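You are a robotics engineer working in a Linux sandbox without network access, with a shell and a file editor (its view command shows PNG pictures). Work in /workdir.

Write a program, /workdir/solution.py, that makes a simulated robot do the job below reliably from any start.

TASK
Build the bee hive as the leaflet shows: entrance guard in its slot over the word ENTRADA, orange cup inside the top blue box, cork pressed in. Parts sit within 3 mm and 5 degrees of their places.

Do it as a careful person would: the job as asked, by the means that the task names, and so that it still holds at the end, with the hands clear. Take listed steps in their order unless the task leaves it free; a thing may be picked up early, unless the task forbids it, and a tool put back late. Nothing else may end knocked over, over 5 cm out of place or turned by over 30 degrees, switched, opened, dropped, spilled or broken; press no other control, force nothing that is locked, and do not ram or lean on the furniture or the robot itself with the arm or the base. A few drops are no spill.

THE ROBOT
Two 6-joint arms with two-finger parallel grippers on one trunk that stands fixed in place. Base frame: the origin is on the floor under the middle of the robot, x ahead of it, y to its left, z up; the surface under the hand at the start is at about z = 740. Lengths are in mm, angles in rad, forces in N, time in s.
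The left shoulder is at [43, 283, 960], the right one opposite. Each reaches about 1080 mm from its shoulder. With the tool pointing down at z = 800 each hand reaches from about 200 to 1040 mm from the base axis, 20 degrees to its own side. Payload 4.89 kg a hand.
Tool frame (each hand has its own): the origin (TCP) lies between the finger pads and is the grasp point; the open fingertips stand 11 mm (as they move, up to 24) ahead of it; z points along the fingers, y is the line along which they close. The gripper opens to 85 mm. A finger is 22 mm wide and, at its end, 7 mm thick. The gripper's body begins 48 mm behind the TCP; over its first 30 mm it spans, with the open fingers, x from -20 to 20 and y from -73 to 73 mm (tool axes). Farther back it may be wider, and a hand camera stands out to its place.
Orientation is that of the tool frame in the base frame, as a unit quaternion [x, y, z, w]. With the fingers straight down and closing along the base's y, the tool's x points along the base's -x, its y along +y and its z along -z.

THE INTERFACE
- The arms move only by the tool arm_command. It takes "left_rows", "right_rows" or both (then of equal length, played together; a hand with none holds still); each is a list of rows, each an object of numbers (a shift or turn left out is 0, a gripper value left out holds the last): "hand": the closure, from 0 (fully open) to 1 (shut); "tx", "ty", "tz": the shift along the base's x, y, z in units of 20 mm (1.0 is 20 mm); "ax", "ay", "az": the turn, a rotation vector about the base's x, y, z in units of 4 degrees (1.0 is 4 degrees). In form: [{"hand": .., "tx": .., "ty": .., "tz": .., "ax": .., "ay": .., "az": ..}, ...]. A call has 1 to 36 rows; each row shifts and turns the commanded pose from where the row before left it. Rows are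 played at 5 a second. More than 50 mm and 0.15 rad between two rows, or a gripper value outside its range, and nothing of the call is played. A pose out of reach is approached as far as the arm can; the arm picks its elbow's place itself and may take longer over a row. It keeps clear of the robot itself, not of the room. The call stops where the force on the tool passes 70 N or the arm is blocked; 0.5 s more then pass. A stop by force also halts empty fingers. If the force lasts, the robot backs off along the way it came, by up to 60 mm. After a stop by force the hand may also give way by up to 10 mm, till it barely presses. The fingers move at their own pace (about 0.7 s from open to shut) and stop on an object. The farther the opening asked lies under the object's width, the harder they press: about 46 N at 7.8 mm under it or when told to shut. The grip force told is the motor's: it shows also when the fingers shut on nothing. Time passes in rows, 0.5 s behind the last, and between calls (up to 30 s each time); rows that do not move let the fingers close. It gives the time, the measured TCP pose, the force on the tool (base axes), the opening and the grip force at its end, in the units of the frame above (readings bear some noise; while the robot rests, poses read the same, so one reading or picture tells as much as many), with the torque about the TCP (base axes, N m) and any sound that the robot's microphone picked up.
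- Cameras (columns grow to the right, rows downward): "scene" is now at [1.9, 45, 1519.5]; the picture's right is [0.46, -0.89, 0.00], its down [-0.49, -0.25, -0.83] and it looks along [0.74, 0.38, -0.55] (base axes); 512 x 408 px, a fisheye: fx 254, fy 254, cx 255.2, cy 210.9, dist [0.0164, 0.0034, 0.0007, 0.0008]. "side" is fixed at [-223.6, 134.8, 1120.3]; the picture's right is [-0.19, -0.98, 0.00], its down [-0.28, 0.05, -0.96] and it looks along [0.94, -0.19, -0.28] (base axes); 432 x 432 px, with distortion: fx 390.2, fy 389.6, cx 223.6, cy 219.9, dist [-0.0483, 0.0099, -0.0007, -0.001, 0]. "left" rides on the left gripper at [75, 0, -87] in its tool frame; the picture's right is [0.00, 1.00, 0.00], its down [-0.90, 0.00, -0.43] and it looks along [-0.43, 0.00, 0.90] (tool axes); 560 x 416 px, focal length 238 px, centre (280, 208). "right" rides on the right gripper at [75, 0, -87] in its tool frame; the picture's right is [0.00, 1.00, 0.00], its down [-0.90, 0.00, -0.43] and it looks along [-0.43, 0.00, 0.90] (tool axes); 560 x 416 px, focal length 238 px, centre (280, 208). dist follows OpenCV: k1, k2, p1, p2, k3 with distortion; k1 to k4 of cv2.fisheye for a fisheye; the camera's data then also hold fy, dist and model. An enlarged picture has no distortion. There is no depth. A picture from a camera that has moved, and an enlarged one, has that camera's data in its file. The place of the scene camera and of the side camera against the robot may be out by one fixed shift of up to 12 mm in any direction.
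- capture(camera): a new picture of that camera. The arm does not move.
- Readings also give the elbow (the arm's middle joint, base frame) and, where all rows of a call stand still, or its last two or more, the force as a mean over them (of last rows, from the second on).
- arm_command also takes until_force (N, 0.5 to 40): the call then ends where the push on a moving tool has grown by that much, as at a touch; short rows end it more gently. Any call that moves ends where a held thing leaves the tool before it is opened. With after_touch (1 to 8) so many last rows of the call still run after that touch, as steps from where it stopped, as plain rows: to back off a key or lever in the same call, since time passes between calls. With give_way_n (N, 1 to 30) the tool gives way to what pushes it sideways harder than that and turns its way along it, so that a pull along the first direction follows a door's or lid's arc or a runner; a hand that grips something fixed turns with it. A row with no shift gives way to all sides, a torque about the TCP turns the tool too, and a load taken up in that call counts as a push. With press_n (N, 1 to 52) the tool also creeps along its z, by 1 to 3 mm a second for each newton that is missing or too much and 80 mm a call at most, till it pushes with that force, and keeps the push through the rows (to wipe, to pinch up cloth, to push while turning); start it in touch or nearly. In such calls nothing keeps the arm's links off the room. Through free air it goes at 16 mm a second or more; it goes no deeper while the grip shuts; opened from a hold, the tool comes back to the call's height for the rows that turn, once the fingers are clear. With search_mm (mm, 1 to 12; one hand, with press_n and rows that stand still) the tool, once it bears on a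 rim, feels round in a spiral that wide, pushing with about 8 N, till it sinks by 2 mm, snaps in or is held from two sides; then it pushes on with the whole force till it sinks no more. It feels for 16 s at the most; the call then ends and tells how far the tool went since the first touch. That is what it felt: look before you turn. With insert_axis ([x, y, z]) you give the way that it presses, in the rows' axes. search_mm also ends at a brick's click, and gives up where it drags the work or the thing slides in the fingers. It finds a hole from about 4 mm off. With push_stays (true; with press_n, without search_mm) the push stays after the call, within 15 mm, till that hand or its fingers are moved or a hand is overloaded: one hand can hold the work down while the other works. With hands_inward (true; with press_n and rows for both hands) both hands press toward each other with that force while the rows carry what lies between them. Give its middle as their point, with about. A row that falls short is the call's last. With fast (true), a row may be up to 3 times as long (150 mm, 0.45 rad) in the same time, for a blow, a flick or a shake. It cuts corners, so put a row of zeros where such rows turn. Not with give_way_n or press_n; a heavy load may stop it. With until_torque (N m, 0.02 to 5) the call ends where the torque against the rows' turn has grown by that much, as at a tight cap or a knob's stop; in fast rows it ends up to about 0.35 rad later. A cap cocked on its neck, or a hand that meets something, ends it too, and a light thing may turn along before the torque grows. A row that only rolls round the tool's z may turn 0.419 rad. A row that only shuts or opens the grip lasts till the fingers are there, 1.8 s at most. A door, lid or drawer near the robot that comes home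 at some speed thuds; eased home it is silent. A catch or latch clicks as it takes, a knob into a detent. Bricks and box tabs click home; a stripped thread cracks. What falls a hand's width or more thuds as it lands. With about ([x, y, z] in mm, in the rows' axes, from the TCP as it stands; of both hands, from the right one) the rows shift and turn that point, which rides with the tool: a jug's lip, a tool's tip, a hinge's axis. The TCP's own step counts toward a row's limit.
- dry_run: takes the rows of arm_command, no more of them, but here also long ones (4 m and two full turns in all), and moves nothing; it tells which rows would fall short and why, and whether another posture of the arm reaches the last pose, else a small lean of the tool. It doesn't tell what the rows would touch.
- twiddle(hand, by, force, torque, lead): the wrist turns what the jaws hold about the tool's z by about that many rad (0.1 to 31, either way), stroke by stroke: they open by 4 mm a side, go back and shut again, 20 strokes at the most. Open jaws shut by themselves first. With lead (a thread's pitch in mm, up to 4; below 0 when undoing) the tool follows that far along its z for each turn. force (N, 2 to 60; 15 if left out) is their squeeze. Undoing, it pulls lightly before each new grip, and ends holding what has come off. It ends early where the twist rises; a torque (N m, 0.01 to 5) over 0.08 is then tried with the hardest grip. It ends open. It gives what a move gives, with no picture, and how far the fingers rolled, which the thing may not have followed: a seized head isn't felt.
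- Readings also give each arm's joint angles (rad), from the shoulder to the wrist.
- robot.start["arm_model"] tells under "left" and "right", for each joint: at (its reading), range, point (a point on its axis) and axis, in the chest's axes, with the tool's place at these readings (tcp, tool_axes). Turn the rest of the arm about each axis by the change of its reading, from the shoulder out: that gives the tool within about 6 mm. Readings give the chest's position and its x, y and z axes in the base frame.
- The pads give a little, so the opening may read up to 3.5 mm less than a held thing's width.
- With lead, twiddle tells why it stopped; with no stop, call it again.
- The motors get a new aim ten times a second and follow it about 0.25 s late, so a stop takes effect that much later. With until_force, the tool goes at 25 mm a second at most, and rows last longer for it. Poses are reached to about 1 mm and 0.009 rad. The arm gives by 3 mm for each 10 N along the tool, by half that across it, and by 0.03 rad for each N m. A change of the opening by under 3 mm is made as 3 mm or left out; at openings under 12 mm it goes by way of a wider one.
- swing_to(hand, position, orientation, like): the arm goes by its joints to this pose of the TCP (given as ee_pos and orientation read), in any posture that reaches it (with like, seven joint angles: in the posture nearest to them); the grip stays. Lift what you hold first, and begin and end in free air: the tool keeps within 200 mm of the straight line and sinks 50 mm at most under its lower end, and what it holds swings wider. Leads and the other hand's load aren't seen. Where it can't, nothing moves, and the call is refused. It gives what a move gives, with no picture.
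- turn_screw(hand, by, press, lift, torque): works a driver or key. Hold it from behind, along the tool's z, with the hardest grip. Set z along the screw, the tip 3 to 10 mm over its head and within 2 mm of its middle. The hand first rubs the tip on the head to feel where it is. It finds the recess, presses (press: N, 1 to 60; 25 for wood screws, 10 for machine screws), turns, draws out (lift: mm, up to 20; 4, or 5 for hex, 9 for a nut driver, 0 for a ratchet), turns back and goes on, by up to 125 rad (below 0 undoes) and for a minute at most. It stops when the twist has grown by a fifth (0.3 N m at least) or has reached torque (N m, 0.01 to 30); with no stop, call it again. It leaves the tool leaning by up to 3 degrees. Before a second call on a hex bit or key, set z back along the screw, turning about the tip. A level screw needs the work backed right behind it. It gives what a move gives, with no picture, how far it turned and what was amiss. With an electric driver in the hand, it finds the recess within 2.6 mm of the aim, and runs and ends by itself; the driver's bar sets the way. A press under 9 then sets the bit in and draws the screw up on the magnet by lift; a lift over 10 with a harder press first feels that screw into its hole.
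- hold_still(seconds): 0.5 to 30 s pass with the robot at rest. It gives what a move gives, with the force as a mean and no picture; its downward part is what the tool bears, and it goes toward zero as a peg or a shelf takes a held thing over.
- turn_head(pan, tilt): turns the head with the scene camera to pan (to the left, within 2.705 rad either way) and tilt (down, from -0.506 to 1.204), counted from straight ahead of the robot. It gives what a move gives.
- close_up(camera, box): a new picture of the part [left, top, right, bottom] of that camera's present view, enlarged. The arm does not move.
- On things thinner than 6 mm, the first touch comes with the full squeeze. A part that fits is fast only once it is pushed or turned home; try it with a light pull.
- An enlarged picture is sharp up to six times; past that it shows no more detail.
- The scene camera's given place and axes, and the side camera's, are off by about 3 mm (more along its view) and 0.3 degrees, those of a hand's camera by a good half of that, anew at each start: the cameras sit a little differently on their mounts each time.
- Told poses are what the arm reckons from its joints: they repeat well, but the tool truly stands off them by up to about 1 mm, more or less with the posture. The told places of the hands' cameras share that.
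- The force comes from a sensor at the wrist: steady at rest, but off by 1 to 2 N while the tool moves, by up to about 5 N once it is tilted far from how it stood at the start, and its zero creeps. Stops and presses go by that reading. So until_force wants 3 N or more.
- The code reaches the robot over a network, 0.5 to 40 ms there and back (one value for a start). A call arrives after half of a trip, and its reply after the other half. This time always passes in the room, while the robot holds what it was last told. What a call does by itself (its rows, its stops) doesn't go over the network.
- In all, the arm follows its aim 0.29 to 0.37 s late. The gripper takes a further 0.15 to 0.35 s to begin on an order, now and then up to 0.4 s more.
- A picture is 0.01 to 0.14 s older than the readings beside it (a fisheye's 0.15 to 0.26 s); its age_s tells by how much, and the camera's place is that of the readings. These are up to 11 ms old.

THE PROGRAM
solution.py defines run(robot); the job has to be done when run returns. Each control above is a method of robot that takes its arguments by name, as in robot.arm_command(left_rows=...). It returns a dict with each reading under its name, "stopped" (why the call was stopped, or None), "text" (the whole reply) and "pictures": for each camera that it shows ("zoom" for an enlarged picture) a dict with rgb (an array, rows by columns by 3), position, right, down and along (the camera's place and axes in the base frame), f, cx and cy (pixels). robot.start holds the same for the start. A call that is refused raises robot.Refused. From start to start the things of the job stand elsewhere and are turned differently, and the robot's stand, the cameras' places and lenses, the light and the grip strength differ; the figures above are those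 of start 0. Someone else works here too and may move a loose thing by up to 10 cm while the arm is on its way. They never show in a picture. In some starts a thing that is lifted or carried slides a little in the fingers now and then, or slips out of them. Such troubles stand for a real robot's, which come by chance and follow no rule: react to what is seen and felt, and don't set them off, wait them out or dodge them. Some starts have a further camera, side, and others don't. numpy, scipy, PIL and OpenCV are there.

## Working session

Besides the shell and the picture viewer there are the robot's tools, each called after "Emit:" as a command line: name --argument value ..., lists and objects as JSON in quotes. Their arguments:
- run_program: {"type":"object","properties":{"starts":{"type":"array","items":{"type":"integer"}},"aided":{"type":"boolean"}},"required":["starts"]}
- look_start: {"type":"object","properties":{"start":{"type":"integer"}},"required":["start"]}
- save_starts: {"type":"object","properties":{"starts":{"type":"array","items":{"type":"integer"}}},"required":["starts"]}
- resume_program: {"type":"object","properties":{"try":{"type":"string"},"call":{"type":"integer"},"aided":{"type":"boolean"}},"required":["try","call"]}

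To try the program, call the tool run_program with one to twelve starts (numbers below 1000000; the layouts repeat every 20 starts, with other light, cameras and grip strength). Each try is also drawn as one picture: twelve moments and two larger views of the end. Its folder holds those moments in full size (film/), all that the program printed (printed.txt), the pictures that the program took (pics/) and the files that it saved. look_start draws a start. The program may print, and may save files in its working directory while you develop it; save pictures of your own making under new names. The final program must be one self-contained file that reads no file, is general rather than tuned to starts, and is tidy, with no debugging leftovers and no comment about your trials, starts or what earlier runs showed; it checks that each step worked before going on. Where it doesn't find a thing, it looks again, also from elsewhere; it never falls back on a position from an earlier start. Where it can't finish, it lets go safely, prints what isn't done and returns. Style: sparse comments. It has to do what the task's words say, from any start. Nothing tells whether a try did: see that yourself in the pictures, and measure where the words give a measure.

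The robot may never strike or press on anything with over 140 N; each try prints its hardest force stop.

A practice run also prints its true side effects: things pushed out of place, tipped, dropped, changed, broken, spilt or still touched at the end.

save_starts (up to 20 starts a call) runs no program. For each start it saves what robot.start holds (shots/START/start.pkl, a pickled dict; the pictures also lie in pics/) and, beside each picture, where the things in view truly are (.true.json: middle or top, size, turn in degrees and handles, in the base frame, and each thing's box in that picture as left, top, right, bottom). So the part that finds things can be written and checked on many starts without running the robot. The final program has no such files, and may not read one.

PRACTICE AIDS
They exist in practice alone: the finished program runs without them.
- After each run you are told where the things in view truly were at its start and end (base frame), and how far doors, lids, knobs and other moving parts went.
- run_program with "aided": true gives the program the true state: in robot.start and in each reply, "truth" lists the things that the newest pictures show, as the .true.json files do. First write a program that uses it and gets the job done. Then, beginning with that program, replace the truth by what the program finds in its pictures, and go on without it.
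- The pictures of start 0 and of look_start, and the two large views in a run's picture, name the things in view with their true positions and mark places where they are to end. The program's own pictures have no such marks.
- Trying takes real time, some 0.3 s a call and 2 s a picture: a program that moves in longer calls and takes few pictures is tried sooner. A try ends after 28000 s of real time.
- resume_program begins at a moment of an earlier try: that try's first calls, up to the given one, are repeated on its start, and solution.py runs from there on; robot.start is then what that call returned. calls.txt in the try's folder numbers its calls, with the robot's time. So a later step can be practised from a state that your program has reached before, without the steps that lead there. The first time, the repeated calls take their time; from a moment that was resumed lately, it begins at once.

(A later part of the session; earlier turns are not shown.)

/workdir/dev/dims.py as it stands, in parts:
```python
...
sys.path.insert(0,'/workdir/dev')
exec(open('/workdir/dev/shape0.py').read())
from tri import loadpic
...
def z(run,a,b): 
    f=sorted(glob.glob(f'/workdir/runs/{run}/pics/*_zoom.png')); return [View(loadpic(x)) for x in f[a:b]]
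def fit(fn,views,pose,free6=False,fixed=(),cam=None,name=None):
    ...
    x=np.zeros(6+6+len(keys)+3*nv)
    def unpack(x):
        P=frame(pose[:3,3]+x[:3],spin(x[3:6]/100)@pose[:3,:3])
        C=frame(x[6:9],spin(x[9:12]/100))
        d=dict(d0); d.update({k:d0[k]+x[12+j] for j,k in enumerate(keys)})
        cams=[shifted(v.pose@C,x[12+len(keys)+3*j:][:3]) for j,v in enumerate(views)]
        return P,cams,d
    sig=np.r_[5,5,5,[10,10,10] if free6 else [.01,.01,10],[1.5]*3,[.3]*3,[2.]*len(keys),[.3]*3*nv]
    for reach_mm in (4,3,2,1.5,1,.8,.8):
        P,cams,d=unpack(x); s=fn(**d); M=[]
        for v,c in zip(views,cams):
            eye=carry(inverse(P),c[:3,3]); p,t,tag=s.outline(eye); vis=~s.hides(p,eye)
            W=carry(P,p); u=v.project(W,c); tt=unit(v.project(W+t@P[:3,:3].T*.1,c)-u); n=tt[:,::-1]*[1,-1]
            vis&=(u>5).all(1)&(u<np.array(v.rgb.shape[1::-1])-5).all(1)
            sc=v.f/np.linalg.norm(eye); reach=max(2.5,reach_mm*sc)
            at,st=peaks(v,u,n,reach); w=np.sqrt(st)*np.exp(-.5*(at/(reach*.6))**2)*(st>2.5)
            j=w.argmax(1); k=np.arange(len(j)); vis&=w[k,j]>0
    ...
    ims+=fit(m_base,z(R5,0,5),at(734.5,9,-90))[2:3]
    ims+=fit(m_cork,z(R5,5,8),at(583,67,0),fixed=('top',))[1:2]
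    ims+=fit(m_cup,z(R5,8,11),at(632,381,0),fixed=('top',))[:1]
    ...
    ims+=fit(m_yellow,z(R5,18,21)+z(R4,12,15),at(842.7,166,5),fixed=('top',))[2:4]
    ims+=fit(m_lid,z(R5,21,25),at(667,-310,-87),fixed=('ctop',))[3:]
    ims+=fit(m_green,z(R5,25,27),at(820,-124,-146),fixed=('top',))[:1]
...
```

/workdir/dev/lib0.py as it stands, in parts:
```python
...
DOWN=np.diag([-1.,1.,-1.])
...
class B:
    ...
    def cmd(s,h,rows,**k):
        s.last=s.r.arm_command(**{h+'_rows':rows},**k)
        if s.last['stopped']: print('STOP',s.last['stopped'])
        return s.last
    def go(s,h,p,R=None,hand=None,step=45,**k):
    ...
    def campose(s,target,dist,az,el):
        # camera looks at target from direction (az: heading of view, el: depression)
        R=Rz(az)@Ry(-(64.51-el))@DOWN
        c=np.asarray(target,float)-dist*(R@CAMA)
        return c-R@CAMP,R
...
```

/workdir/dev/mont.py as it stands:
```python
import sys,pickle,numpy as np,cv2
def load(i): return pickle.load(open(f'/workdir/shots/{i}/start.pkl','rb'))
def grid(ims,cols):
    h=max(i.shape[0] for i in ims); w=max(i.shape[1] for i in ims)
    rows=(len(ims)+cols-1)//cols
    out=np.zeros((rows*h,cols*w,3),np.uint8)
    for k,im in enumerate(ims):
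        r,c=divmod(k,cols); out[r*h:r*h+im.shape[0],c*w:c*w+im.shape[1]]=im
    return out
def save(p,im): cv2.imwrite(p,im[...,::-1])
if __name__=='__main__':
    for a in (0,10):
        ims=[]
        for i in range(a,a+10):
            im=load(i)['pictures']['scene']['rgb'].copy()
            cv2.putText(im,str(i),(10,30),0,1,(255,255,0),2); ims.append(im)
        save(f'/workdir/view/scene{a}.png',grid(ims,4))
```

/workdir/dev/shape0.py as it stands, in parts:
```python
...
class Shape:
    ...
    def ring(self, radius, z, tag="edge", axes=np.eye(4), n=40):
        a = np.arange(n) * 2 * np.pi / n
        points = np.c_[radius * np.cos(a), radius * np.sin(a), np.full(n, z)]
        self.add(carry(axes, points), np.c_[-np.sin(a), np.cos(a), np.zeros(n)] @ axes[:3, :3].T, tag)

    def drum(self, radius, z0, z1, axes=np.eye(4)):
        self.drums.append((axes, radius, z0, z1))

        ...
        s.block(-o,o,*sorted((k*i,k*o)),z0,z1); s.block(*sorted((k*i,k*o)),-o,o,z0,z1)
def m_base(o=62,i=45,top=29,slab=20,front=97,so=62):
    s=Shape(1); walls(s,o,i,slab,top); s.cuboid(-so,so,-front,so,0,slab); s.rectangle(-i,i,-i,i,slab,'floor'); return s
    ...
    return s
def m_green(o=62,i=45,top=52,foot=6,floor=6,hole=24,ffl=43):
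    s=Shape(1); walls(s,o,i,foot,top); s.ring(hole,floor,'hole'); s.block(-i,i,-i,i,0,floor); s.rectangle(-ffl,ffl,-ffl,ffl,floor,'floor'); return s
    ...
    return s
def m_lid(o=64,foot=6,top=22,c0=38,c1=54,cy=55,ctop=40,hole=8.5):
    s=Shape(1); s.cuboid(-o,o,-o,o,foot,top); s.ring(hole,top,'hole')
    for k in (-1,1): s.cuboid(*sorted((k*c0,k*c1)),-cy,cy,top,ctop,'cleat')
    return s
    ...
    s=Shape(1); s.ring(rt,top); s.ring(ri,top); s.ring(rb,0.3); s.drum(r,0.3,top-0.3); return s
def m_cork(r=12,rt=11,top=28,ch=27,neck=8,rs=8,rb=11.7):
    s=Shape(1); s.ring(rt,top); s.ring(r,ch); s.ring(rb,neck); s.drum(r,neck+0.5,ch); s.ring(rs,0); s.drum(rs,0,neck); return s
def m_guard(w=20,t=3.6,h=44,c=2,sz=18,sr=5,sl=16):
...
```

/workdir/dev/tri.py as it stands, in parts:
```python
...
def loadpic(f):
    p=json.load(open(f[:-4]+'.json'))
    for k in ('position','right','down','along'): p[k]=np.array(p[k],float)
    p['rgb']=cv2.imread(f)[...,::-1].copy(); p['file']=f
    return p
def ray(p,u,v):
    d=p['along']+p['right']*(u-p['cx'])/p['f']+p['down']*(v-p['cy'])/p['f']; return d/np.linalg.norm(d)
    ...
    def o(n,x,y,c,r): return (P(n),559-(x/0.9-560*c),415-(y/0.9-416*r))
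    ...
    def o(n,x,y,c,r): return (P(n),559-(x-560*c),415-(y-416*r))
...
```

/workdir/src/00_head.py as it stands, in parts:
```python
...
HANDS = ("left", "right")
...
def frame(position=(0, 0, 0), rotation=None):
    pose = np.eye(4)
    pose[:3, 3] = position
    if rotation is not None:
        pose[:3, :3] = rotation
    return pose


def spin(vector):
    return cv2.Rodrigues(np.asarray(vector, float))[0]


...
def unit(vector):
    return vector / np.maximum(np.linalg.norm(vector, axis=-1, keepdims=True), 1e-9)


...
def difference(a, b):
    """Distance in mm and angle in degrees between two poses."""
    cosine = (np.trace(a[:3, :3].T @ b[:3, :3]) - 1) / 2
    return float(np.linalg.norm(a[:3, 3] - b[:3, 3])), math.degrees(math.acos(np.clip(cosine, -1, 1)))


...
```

View /workdir/view/a_r.png

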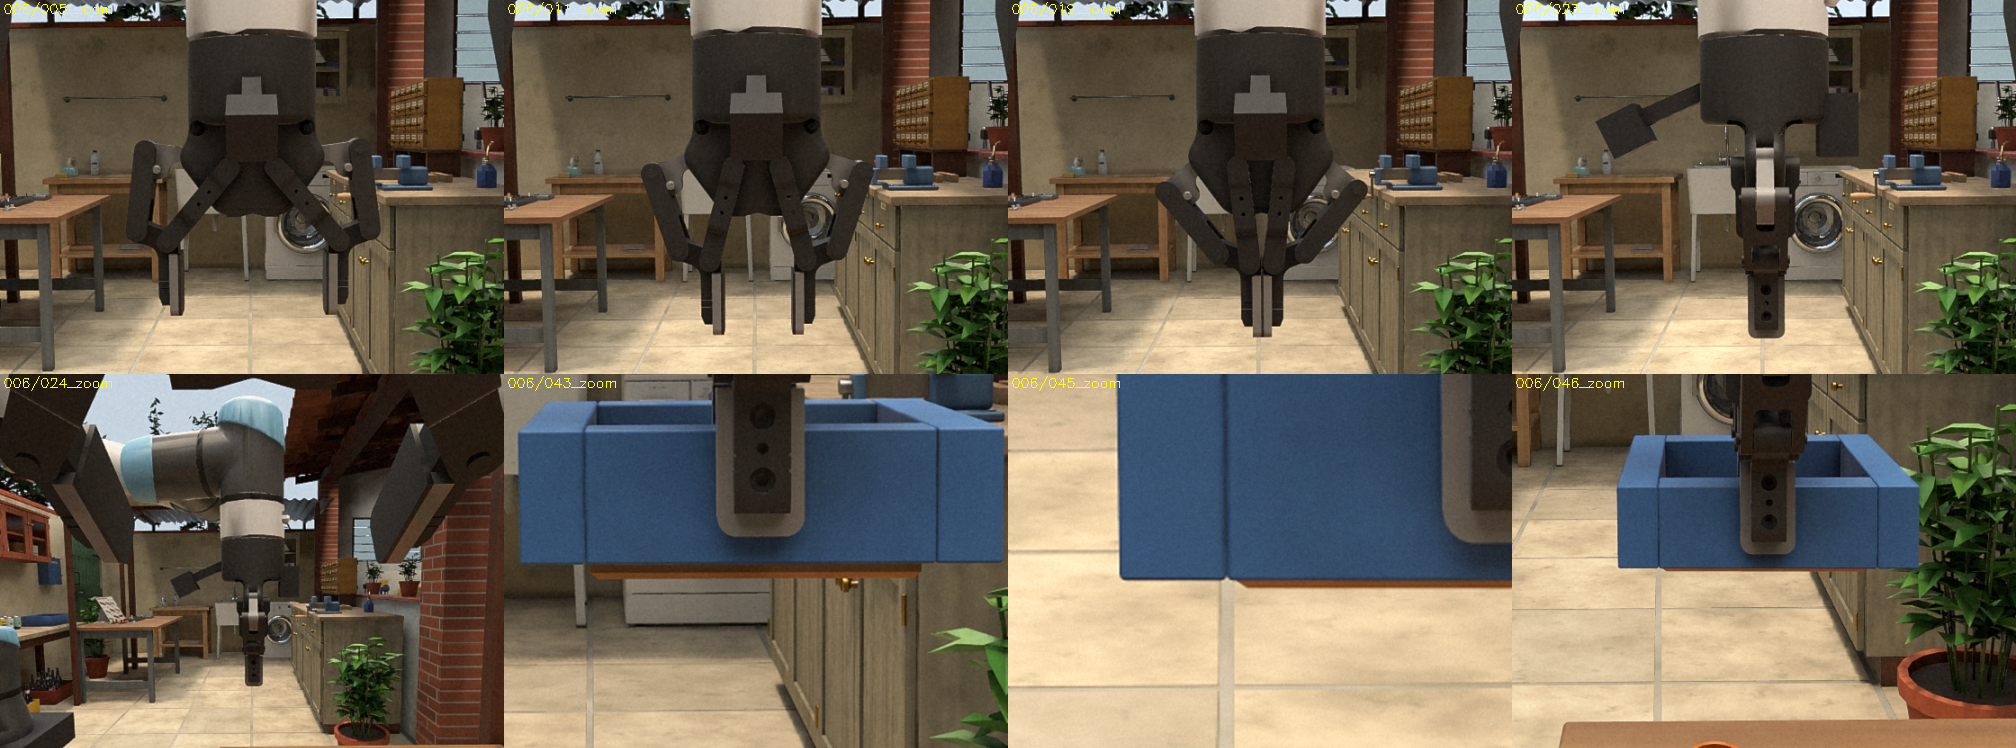

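View /workdir/view/b.png

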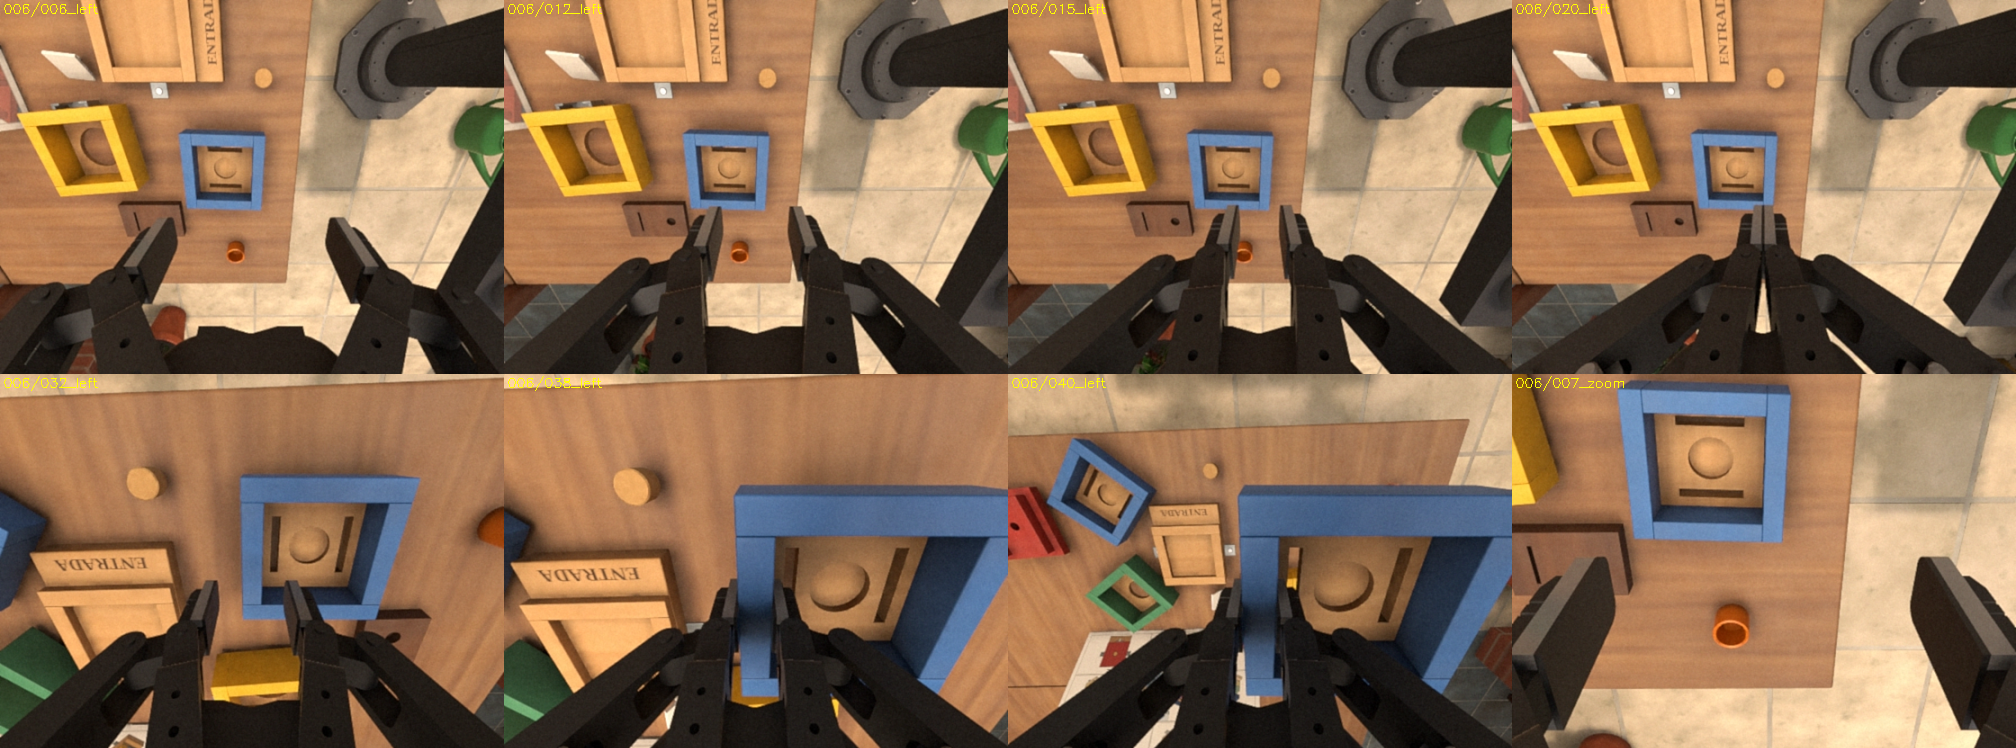

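```bash
cd /workdir; cat > dev/t1.py <<'E'
import sys; sys.path.insert(0,'/workdir/dev')
from tri import *
P=lambda n,k='zoom':loadpic(f'runs/006_start11/pics/{n:03d}_{k}.png')
def bp(n,c,r,pts,y=150,T=(600,150,1000.9)):
    p=P(n);o=[]
    for x,yy in pts:
        d=ray(p,559-(x/.9-560*c),415-(yy/.9-416*r)); q=p['position']+d*(y-p['position'][1])/d[1]
        o.append((round(float(q[0]-T[0]),1),round(float(T[2]-q[2]),1)))
    print(n,o)
bp(5,0,0,[(184,314),(171,314),(160,303),(158,255),(184,253),(127,236),(133,145),(143,139),(215,213),(181,165),(189,120),(189,32)])
bp(11,1,0,[(724,334),(712,334),(702,322),(700,272),(724,272),(666,254),(641,168),(650,160)])
bp(19,2,0,[(1262,336),(1252,336),(1241,325),(1240,275),(1203,260),(1155,190),(1164,178)])
bp(23,3,0,[(1748,337),(1785,337),(1746,265),(1731,190),(1798,190),(1730,125),(1702,115),(1702,35),(1829,35),(1858,155),(1858,95),(1816,155),(1596,122),(1612,158),(1655,138),(1636,103)],T=(600,150,1000))
bp(24,0,1,[(220,500),(283,500),(218,415),(283,410),(250,397),(218,430),(215,487),(150,440),(150,503),(222,540)],T=(600,150,1000))
bp(43,1,1,[(519,433),(521,562),(586,562),(591,570),(598,578),(921,570),(912,578),(1003,562)],y=139.5,T=(642,0,1060))
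# pixel convention: zoom against plain picture
a=P(6,'left');z=P(7)
print({k:z[k] for k in('f','cx','cy')},{k:a[k] for k in('f','cx','cy')},a['position'],z['position'])
s=a['f']/z['f']
M=np.float32([[s,0,a['cx']-z['cx']*s],[0,s,a['cy']-z['cy']*s]])
w=cv2.warpAffine(a['rgb'],M,(560,416),flags=cv2.INTER_CUBIC|cv2.WARP_INVERSE_MAP)
g=lambda i:cv2.GaussianBlur(cv2.cvtColor(i,cv2.COLOR_RGB2GRAY).astype(np.float32),(0,0),2)
print(cv2.findTransformECC(g(w),g(z['rgb']),np.eye(2,3,dtype=np.float32),cv2.MOTION_AFFINE)[1]@[280,208,1]-[280,208],s)
E
python3 dev/t1.py
python3 - <<'E'
import re
s=open('/workdir/dev/shape0.py').read()
s=s.replace("top=29,slab=20","top=31,slab=22").replace("foot=6,floor=6,hole=24,ffl=43","foot=7,floor=9,hole=24,ffl=44.4").replace("def m_lid(o=64,foot=6,top=22,c0=38,c1=54,cy=55","def m_lid(o=64,foot=7,top=23,c0=37,c1=53,cy=53")
s=s.replace("s=Shape(1); s.ring(rt,top); s.ring(r,ch); s.ring(rb,neck); s.drum(r,neck+0.5,ch)","s=Shape(1); s.ring(r,ch); s.ring(r,neck); s.drum(r,neck,ch)").replace("def m_cork(r=12,rt=11,top=28,ch=27,neck=8,rs=8,rb=11.7)","def m_cork(r=12,ch=27,neck=9,rs=7.7)")
open('/workdir/dev/shape0.py','w').write(s)
s=open('/workdir/dev/dims.py').read()
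s=s.replace("at(583,67,0),fixed=('top',)","at(583,67,0),fixed=('r',)").replace("(4,3,2,1.5,1,.8,.8)","(2,1.5,1,.8,.8)").replace("at(667,-310,-87)","at(667,-309,-86.5)")
open('/workdir/dev/dims.py','w').write(s)
E
python3 dev/dims.py | grep -A1 -E "cork|lid|green"
```

```text
5 [(-40.7, 7.3), (-48.5, 7.2), (-54.9, 0.5), (-55.6, -28.5), (-40.1, -29.6), (-73.8, -40.1), (-69.1, -93.8), (-63.1, -97.3), (-21.4, -53.4), (-41.1, -81.9), (-36.0, -108.1), (-35.3, -158.7)]
11 [(-19.6, 19.4), (-26.7, 19.4), (-32.6, 12.1), (-33.4, -18.0), (-19.2, -17.9), (-53.3, -28.9), (-67.0, -79.7), (-61.7, -84.4)]
19 [(0.7, 20.8), (-5.3, 20.7), (-11.8, 14.0), (-12.1, -16.1), (-33.9, -25.2), (-61.4, -66.8), (-56.0, -73.8)]
23 [(-10.0, 20.4), (12.0, 20.6), (-10.9, -23.0), (-19.2, -67.4), (20.0, -67.2), (-19.4, -105.3), (-35.6, -111.2), (-35.0, -156.8), (38.0, -156.2), (54.9, -87.4), (54.8, -122.0), (30.5, -87.5), (-97.3, -107.6), (-88.5, -86.6), (-63.2, -98.1), (-73.8, -118.3)]
24 [(-36.6, -199.7), (36.5, -199.1), (-37.5, -294.1), (36.4, -298.8), (-1.0, -313.2), (-37.8, -277.7), (-42.2, -214.5), (-115.9, -267.4), (-118.1, -197.0), (-34.9, -154.0)]
43 [(-60.9, -5.5), (-60.7, 27.4), (-44.1, 27.5), (-42.9, 29.6), (-41.1, 31.7), (41.2, 30.2), (38.9, 32.2), (62.0, 28.2)]
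{'f': 475.4, 'cx': 280.0, 'cy': 136.0} {'f': 237.7, 'cx': 280.0, 'cy': 208.0} [ 599.8   75.1 1087.8] [ 599.8   75.2 1087.8]
[0.38653382 0.25953472] 0.5
m_cork pos [583.03  67.03 739.72] yaw -3.19 tilt 0.0 cam [-0.27  1.76  0.12  0.53 -0.02  0.05]
    ch=25.76±0.1, neck=8.58±0.1, rs=7.71±0.0
--
m_lid pos [ 666.47 -309.77  739.81] yaw -86.52 tilt 0.0 cam [-0.33 -0.93  0.    0.37 -0.15 -0.1 ]
    o=63.31±0.3, foot=4.37±0.3, top=22.97±0.1, c0=35.89±0.2, c1=53.10±0.3, cy=52.87±0.3, hole=8.01±0.1
m_green pos [ 821.02 -125.8   737.37] yaw -145.61 tilt 0.0 cam [-2.18 -1.47  0.06  0.09 -0.31 -0.04]
    o=61.83±0.5, i=45.37±0.4, foot=6.63±0.6, floor=9.23±0.5, hole=23.82±0.2, ffl=44.54±0.4
```

```bash
cd /workdir; cat > src/40_arm.py <<'E'

# ---------------------------------------------------------------- kinematics

class Arm:
    """Closed-form kinematics of one arm, elbow up, in its own six angles."""

    def __init__(self, start, hand):
        model = start["arm_model"][hand]
        point, axis = np.array(model["point"]), np.array(model["axis"])
        self.root = point[0] + start["chest position"]
        across = unit(axis[1])
        flat = point - np.outer(point @ across, across)
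        self.upper, self.fore = np.linalg.norm(flat[3] - flat[1]), np.linalg.norm(flat[4] - flat[3])
        self.offset = (point[6] - point[0]) @ across
        self.fore_offset = (point[4] - point[0]) @ across
        self.wrist = np.linalg.norm(point[6] - point[5])
        self.tool = np.linalg.norm(np.array(model["tcp"]) - point[6])
        self.roll_limit = model["range"][6][1] - 0.07

    def solve(self, pose):
        """Angles for a tool pose and the reach to spare in mm (below 0: out of reach)."""
        along = pose[:3, 2]
        centre = pose[:3, 3] - self.tool * along - self.root
        swing = math.atan2(centre[1], centre[0]) - math.asin(self.offset / max(math.hypot(*centre[:2]), 250))
        out = np.array([math.cos(swing), math.sin(swing), 0])
        across = np.array([-out[1], out[0], 0])
        pitch = math.atan2(along @ out, -along[2])
        link = out * math.cos(pitch) + Z * math.sin(pitch)
        r, h = (centre - self.wrist * link) @ out, (centre - self.wrist * link)[2]
        span = math.hypot(r, h)
        bend = math.acos(np.clip((span ** 2 - self.upper ** 2 - self.fore ** 2) / (2 * self.upper * self.fore), -1, 1))
        rise = math.atan2(h, r) + math.atan2(self.fore * math.sin(bend), self.upper + self.fore * math.cos(bend))
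        lean = math.asin(np.clip(along @ across, -1, 1))
        roll = math.atan2(pose[:3, 1] @ link, -pose[:3, 0] @ link)
        spare = min(self.upper + self.fore - span, span - 240, 500 * (self.roll_limit - abs(roll)),
                    500 * (1.15 - abs(lean)), 500 * (1.35 - abs(pitch)))
        return np.array([swing, rise, bend, pitch, lean, roll]), spare

    def place(self, angles):
        """Tool pose, and the arm's links as spheres (x, y, z, radius)."""
        swing, rise, bend, pitch, lean, roll = angles
        out = np.array([math.cos(swing), math.sin(swing), 0])
        across = np.array([-out[1], out[0], 0])

        def ray(angle):
            return out * math.cos(angle) + Z * math.sin(angle)

        elbow = self.root + self.upper * ray(rise) + self.fore_offset * across
        first = elbow + self.fore * ray(rise - bend)
        second = first + (self.offset - self.fore_offset) * across
        link = ray(pitch)
        along = ray(pitch - math.pi / 2) * math.cos(lean) + across * math.sin(lean)
        x = -link * math.cos(roll) + np.cross(along, link) * math.sin(roll) * -1
        third = second + self.wrist * link
        pose = frame(third + self.tool * along, np.c_[x, np.cross(along, x), along])
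        beyond = unit(first - second)
        links = np.vstack([np.linspace(elbow, first, 8), np.linspace(first + 20 * beyond, second, 4),
                           np.linspace(second - 20 * link, third, 4)])
        return pose, np.c_[links, np.full(len(links), 48.0)]

E
cat > dev/t2.py <<'E'
exec(open('/workdir/src/00_head.py').read()); exec(open('/workdir/src/40_arm.py').read())
import pickle
s=pickle.load(open('/workdir/shots/11/start.pkl','rb'))
for h in HANDS:
    a=Arm(s,h); print(vars(a))
    P=frame(s[h+'_ee_pos'],Rotation.from_quat(s[h+'_orientation']).as_matrix())
    q,sp=a.solve(P); print(q,sp,s[h+'_joint angles'],a.place(q)[1][0],s[h+'_elbow'])
    for k in range(3):
        Q=P@frame(np.random.randn(3)*30,spin(np.random.randn(3)*[.3,.3,1.5])); print(difference(a.place(a.solve(Q)[0])[0],Q))
a=Arm(s,'left'); print(a.solve(frame([851.3,18.5,888.5],Rotation.from_quat([0.807,-0.586,-0.049,-0.052]).as_matrix())),[0.353, 1.323, 0.0, 0.068, 1.323, 1.698, 2.243])
print(a.solve(frame([833.8, 47.5, 915.0],Rotation.from_quat([-0.001, 0.996, -0.004, -0.088]).as_matrix())),[0.276, 1.253, 0.0, 0.12, 1.204, 1.515, 0.274])
E
python3 dev/t2.py
cat dev/lib0.py > solution.py; cat >> solution.py <<'E'
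def run(robot):
    b=B(robot)
    def say(t,h='left'):
        r=b.last; print(t,r['time'],r[h+'_ee_pos'],r[h+'_orientation'],r[h+'_ft_force'])
    b.go('left',[700,60,900],DOWN); say('go')
    b.cmd('left',[{}]); say('still'); b.cmd('left',[{}]); say('still')
    for d in (0.3,0.3,0.3,-0.3,-0.3,-0.3,1,-1):
        b.cmd('left',[{'tx':d/20,'ty':d/20}]); say(f'step {d}')
    for d in (.2,.2,-.2,-.2):
        b.cmd('left',[{'ax':d/4,'az':d/4}]); say(f'turn {d}')
    for k in range(3):
        b.cmd('left',[{'tz':-1}]*2); say('down'); b.cmd('left',[{'tz':1}]*2); say('up')
    for k in range(2):
        b.cmd('left',[{'ty':2}]*3); say('left'); b.cmd('left',[{'ty':-2}]*3); say('right')
    b.cmd('left',[{'ty':2}]*3+[{},{}]); say('left'); b.cmd('left',[{'ty':-2}]*3+[{},{}]); say('right')
    p=robot.capture(camera='left'); print(p.keys(),p['pictures']['left']['position'],p['pictures']['left']['along'])
    print(robot.dry_run(left_rows=[{'tx':20}])['text'])
    r=robot.hold_still(seconds=1); print(r['text'])
E
```

```text
{'root': array([ 59.9, 419.9, 960.2]), 'upper': np.float64(424.9806489956925), 'fore': np.float64(391.99944772503), 'offset': np.float64(-133.99083197209148), 'fore_offset': np.float64(-7.018054204811754), 'wrist': np.float64(141.34885921011178), 'tool': np.float64(142.10007037295935), 'roll_limit': 2.9843300000000004}
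[-0.29438001  1.41030661  1.94163888  0.          0.         -0.29438001] 222.08854915714807 [0.293, 0.159, 0.0, 1.665, 1.826, 1.571, 0.295] [ 122.85489255  393.47923606 1379.71928423   48.        ] [123.1, 393.8, 1380.0]
(1.4210854715202004e-13, 1.2074182697257333e-06)
(2.5579538487363607e-13, 0.0)
(1.632702903446565e-13, 1.2074182697257333e-06)
{'root': array([  59.9, -420.1,  960.2]), 'upper': np.float64(425.00852707172555), 'fore': np.float64(392.0634256231339), 'offset': np.float64(134.47866862593781), 'fore_offset': np.float64(6.980588432300772), 'wrist': np.float64(141.45603557289456), 'tool': np.float64(142.0026056098972), 'roll_limit': 2.9843300000000004}
[-0.29709073  1.46447656  1.88780116  0.00457737  0.00557201 -0.29307799] 240.06385629079796 [-0.297, 0.133, 0.0, 1.59, 1.726, 1.566, -0.293] [ 105.06941195 -426.62827811 1382.80866355   48.        ] [115.0, -430.0, 1380.9]
(4.547473508864641e-13, 0.0)
(0.0, 0.0)
(2.3437142008433856e-13, 0.0)
(array([-0.33841485,  0.48908441,  0.80445434, -0.06462895,  0.12769416,
       -2.22802274]), np.float64(65.09116987969492)) [0.353, 1.323, 0.0, 0.068, 1.323, 1.698, 2.243]
(array([-0.28234016,  0.57733202,  0.8717141 , -0.16716054, -0.05670048,
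       -0.27959682]), np.float64(76.24977625834947)) [0.276, 1.253, 0.0, 0.12, 1.204, 1.515, 0.274]
```

Emit:
run_program --starts '[11]' --aided true

```text
start 11: the program ran to its end; ended at 31 s after 30 calls; force stops 0; side effects: none; picture: runs/007_start11/film.png
truly, at the start (base frame, mm): entrance guard middle [841.0, 47.0, 753.0], turned -6.0 degrees; brood box middle [843.0, 162.0, 766.0], turned 5.0 degrees; upper brood box middle [820.0, -124.0, 766.0], turned -146.0 degrees; honey super middle [644.0, 202.0, 761.0], turned -92.0 degrees; honey super middle [618.0, -123.0, 761.0], turned -132.0 degrees; feeder cup middle [632.0, 381.0, 753.0], turned -35.0 degrees; hive lid middle [667.0, -310.0, 760.0], turned -87.0 degrees; vent cork middle [583.0, 67.0, 754.0], turned -97.0 degrees; feeder bottle middle [780.0, -595.0, 822.0], turned 180.0 degrees; parts block middle [785.0, 305.0, 748.0], turned -90.0 degrees; perch ring middle [655.0, -730.0, 747.0], turned -90.0 degrees
truly, at the end (base frame, mm): entrance guard middle [841.0, 47.0, 753.0], turned -6.0 degrees; brood box middle [843.0, 162.0, 766.0], turned 5.0 degrees; upper brood box middle [820.0, -124.0, 766.0], turned -146.0 degrees; honey super middle [644.0, 202.0, 761.0], turned -92.0 degrees; honey super middle [618.0, -123.0, 761.0], turned -132.0 degrees; feeder cup middle [632.0, 381.0, 753.0], turned -35.0 degrees; hive lid middle [667.0, -310.0, 760.0], turned -87.0 degrees; vent cork middle [583.0, 67.0, 754.0], turned -97.0 degrees; parts block middle [785.0, 305.0, 748.0], turned -90.0 degrees; feeder bottle middle [780.0, -595.0, 822.0], turned 180.0 degrees; leaflet middle [1038.0, -75.0, 873.0], turned -89.0 degrees; perch ring middle [655.0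, -730.0, 747.0], turned -90.0 degrees
 900.0] [0.0, 1.0, 0.0, 0.0] [-0.3, -0.3, 0.2]
step -0.3 8.5 [699.7, 60.2, 900.1] [0.0, 1.0, 0.0, 0.0] [-0.4, 0.4, 0.6]
step 1 9.3 [701.1, 61.2, 900.0] [0.0, 1.0, 0.0, 0.0] [-0.4, 0.5, 0.1]
step -1 10.2 [699.8, 60.0, 899.9] [0.0, 1.0, 0.0, 0.0] [-0.3, -0.2, 0.6]
turn 0.2 11.0 [699.8, 60.0, 899.9] [0.0, 1.0, 0.0, 0.0] [-0.3, -0.2, 0.6]
turn 0.2 11.8 [699.9, 59.9, 899.9] [-0.004, 1.0, 0.004, 0.0] [-0.4, -0.1, 0.4]
turn -0.2 12.7 [699.9, 60.1, 899.9] [-0.004, 1.0, 0.004, 0.0] [-0.5, -0.2, 0.4]
turn -0.2 13.6 [699.9, 60.1, 899.9] [0.0, 1.0, 0.0, 0.0] [-0.1, 0.1, 0.8]
down 14.6 [700.1, 60.3, 859.8] [0.0, 1.0, 0.0, 0.0] [-0.4, 0.1, 0.4]
up 15.6 [699.8, 60.0, 899.8] [0.0, 1.0, 0.0, 0.0] [-1.0, 0.5, 0.4]
down 16.7 [700.0, 60.3, 860.3] [0.0, 1.0, 0.0, 0.0] [-0.9, -0.1, 0.5]
up 17.7 [699.7, 60.1, 900.0] [0.0, 1.0, 0.0, 0.0] [-0.4, 0.2, 0.3]
down 18.8 [700.0, 60.0, 859.6] [0.0, 1.0, 0.0, 0.0] [-1.0, 0.2, 0.7]
up 19.8 [699.8, 60.2, 900.0] [0.0, 1.0, 0.0, 0.0] [-0.6, 0.1, -0.1]
left 21.2 [700.4, 180.1, 899.9] [0.0, 1.0, -0.001, 0.0] [-0.9, 0.1, -0.9]
right 22.6 [700.0, 59.6, 899.9] [0.0, 1.0, 0.001, 0.0] [-0.4, 0.6, 0.2]
left 23.9 [700.2, 180.5, 899.7] [0.0, 1.0, -0.002, 0.0] [-0.6, 0.0, -0.4]
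right 26.0 [700.5, 60.9, 900.2] [0.0, 1.0, 0.0, 0.0] [-0.5, 0.4, -0.1]
left 27.6 [700.4, 181.1, 900.4] [0.0, 1.0, 0.0, 0.0] [-0.4, 0.1, -0.2]
right 29.3 [700.2, 60.8, 900.1] [0.0, 1.0, 0.0, 0.0] [-0.8, 0.1, 0.4]
dict_keys(['stopped', 'text', 'taken', 'truth', 'pictures']) [625.1  60.9 986.7] [ 0.4299  0.     -0.9029]
left hand would fall short: row 1 (row 1: joint 3 at its end (1 is at the shoulder); short by 207.0 mm and 0.0 rad; no clear posture reaches the last pose from here)
time: 30.9
left_ee_pos: [700.3, 61.0, 900.2]
left_orientation: [0.0, 1.0, 0.0, 0.0]
left_ft_force: [-0.6, 0.3, 0.3]
left_mean force: [-0.72, 0.24, 0.38]
left_wrist_torque: [-0.05, -0.08, 0.0]
left_finger_gap: 85.3
left_grip_force: 0.1
left_joint angles: [0.328, 0.661, 0.0, 1.312, 1.972, 1.571, 0.326]
left_elbow: [305.3, 329.2, 1296.1]
right_ee_pos: [619.9, -449.8, 1080.7]
right_orientation: [0.002, 1.0, 0.002, 0.003]
right_ft_force: [0.0, -0.2, -0.1]
right_mean force: [0.17, -0.04, -0.12]
right_wrist_torque: [0.03, 0.01, 0.02]
right_finger_gap: 85.3
right_grip_force: 0.0
right_joint angles: [-0.297, 0.131, 0.0, 1.59, 1.726, 1.566, -0.293]
right_elbow: [115.1, -429.9, 1381.0]
chest position: [-0.1, -0.1, 960.2]
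chest axes: [[1.0, 0.0, 0.0], [0.0, 1.0, 0.0], [0.0, 0.0, 1.0]]
head pan, tilt: [0.003, 0.801]
```

```bash
cd /workdir; cat runs/007_start11/printed.txt | cut -c1-250 | head -42
```

```text
go 1.7 [700.3, 60.1, 900.1] [0.0, 1.0, 0.001, -0.001] [-0.2, -0.3, 0.6]
still 2.5 [700.3, 60.3, 899.9] [0.0, 1.0, 0.0, 0.0] [-0.1, 0.0, 0.1]
still 3.4 [700.3, 60.3, 900.0] [0.0, 1.0, 0.0, 0.0] [-0.2, -0.2, 0.2]
step 0.3 4.2 [700.3, 60.3, 900.0] [0.0, 1.0, 0.0, 0.0] [-0.3, -0.1, 0.2]
step 0.3 5.1 [701.1, 61.3, 900.0] [0.0, 1.0, 0.0, 0.0] [-0.3, -0.1, 0.2]
step 0.3 5.9 [700.9, 61.1, 900.1] [0.0, 1.0, 0.0, 0.0] [-0.5, -0.2, 0.2]
step -0.3 6.8 [700.9, 61.1, 900.0] [0.0, 1.0, 0.0, 0.0] [-0.3, -0.1, 0.1]
step -0.3 7.6 [700.9, 61.1, 900.0] [0.0, 1.0, 0.0, 0.0] [-0.3, -0.3, 0.2]
step -0.3 8.5 [699.7, 60.2, 900.1] [0.0, 1.0, 0.0, 0.0] [-0.4, 0.4, 0.6]
step 1 9.3 [701.1, 61.2, 900.0] [0.0, 1.0, 0.0, 0.0] [-0.4, 0.5, 0.1]
step -1 10.2 [699.8, 60.0, 899.9] [0.0, 1.0, 0.0, 0.0] [-0.3, -0.2, 0.6]
turn 0.2 11.0 [699.8, 60.0, 899.9] [0.0, 1.0, 0.0, 0.0] [-0.3, -0.2, 0.6]
turn 0.2 11.8 [699.9, 59.9, 899.9] [-0.004, 1.0, 0.004, 0.0] [-0.4, -0.1, 0.4]
turn -0.2 12.7 [699.9, 60.1, 899.9] [-0.004, 1.0, 0.004, 0.0] [-0.5, -0.2, 0.4]
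turn -0.2 13.6 [699.9, 60.1, 899.9] [0.0, 1.0, 0.0, 0.0] [-0.1, 0.1, 0.8]
down 14.6 [700.1, 60.3, 859.8] [0.0, 1.0, 0.0, 0.0] [-0.4, 0.1, 0.4]
up 15.6 [699.8, 60.0, 899.8] [0.0, 1.0, 0.0, 0.0] [-1.0, 0.5, 0.4]
down 16.7 [700.0, 60.3, 860.3] [0.0, 1.0, 0.0, 0.0] [-0.9, -0.1, 0.5]
up 17.7 [699.7, 60.1, 900.0] [0.0, 1.0, 0.0, 0.0] [-0.4, 0.2, 0.3]
down 18.8 [700.0, 60.0, 859.6] [0.0, 1.0, 0.0, 0.0] [-1.0, 0.2, 0.7]
up 19.8 [699.8, 60.2, 900.0] [0.0, 1.0, 0.0, 0.0] [-0.6, 0.1, -0.1]
left 21.2 [700.4, 180.1, 899.9] [0.0, 1.0, -0.001, 0.0] [-0.9, 0.1, -0.9]
right 22.6 [700.0, 59.6, 899.9] [0.0, 1.0, 0.001, 0.0] [-0.4, 0.6, 0.2]
left 23.9 [700.2, 180.5, 899.7] [0.0, 1.0, -0.002, 0.0] [-0.6, 0.0, -0.4]
right 26.0 [700.5, 60.9, 900.2] [0.0, 1.0, 0.0, 0.0] [-0.5, 0.4, -0.1]
left 27.6 [700.4, 181.1, 900.4] [0.0, 1.0, 0.0, 0.0] [-0.4, 0.1, -0.2]
right 29.3 [700.2, 60.8, 900.1] [0.0, 1.0, 0.0, 0.0] [-0.8, 0.1, 0.4]
dict_keys(['stopped', 'text', 'taken', 'truth', 'pictures']) [625.1  60.9 986.7] [ 0.4299  0.     -0.9029]
left hand would fall short: row 1 (row 1: joint 3 at its end (1 is at the shoulder); short by 207.0 mm and 0.0 rad; no clear posture reaches the last pose from here)
time: 30.9
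left_ee_pos: [700.3, 61.0, 900.2]
left_orientation: [0.0, 1.0, 0.0, 0.0]
left_ft_force: [-0.6, 0.3, 0.3]
left_mean force: [-0.72, 0.24, 0.38]
left_wrist_torque: [-0.05, -0.08, 0.0]
left_finger_gap: 85.3
left_grip_force: 0.1
left_joint angles: [0.328, 0.661, 0.0, 1.312, 1.972, 1.571, 0.326]
left_elbow: [305.3, 329.2, 1296.1]
right_ee_pos: [619.9, -449.8, 1080.7]
right_orientation: [0.002, 1.0, 0.002, 0.003]
right_ft_force: [0.0, -0.2, -0.1]
```

```bash
cd /workdir; python3 - <<'E'
s=open('src/40_arm.py').read()
s=s.replace("""        self.wrist = np.linalg.norm(point[6] - point[5])
        self.tool = np.linalg.norm(np.array(model["tcp"]) - point[6])
""","""        self.wrist = abs((point[6] - point[5]) @ axis[5])
        self.tool = abs((np.array(model["tcp"]) - point[5]) @ axis[6])
""").replace("x = -link * math.cos(roll) + np.cross(along, link) * math.sin(roll) * -1","x = -link * math.cos(roll) - np.cross(along, link) * math.sin(roll)")
open('src/40_arm.py','w').write(s)
E
python3 dev/t2.py | tail -5
cat dev/lib0.py > solution.py; cat >> solution.py <<'E'
def run(robot):
    b=B(robot)
    T=robot.start['truth']
    b.go('left',[420,470,1090],DOWN); b.go('right',[420,-470,1090],DOWN)
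    tr={}
    for pan in (0.42,0,-0.42):
        robot.turn_head(pan=pan,tilt=0.82)
        r=robot.close_up(camera='scene',box=[171,126,341,296])
        for t in r['truth']: tr[(t['name'],tuple(t['centre']))]=t
    tr=list(tr.values()); pickle.dump(tr,open('truth.pkl','wb'))
    for name in ('entrance guard','vent cork'):
        for t in tr:
            if t['name']==name:
                c=np.array(t['centre']); h='left' if c[1]>-60 else 'right'
                az=np.degrees(np.arctan2(c[1]-(286 if h=='left' else -286),c[0]))
                p,R=b.campose(c,330,az,55)
                b.go(h,p,R); robot.capture(camera=h)
                b.go(h,[420,470 if h=='left' else -470,1090],DOWN)
E
```

```text
(4.687428401686771e-13, 0.0)
(array([-0.35261463,  0.25151596,  0.07524964, -0.06644152,  0.12676423,
       -2.2423075 ]), np.float64(0.5772587906996023)) [0.353, 1.323, 0.0, 0.068, 1.323, 1.698, 2.243]
(array([-0.27595358,  0.32246522,  0.12976788, -0.16751463, -0.05563675,
       -0.2732895 ]), np.float64(1.7163048153435057)) [0.276, 1.253, 0.0, 0.12, 1.204, 1.515, 0.274]
```

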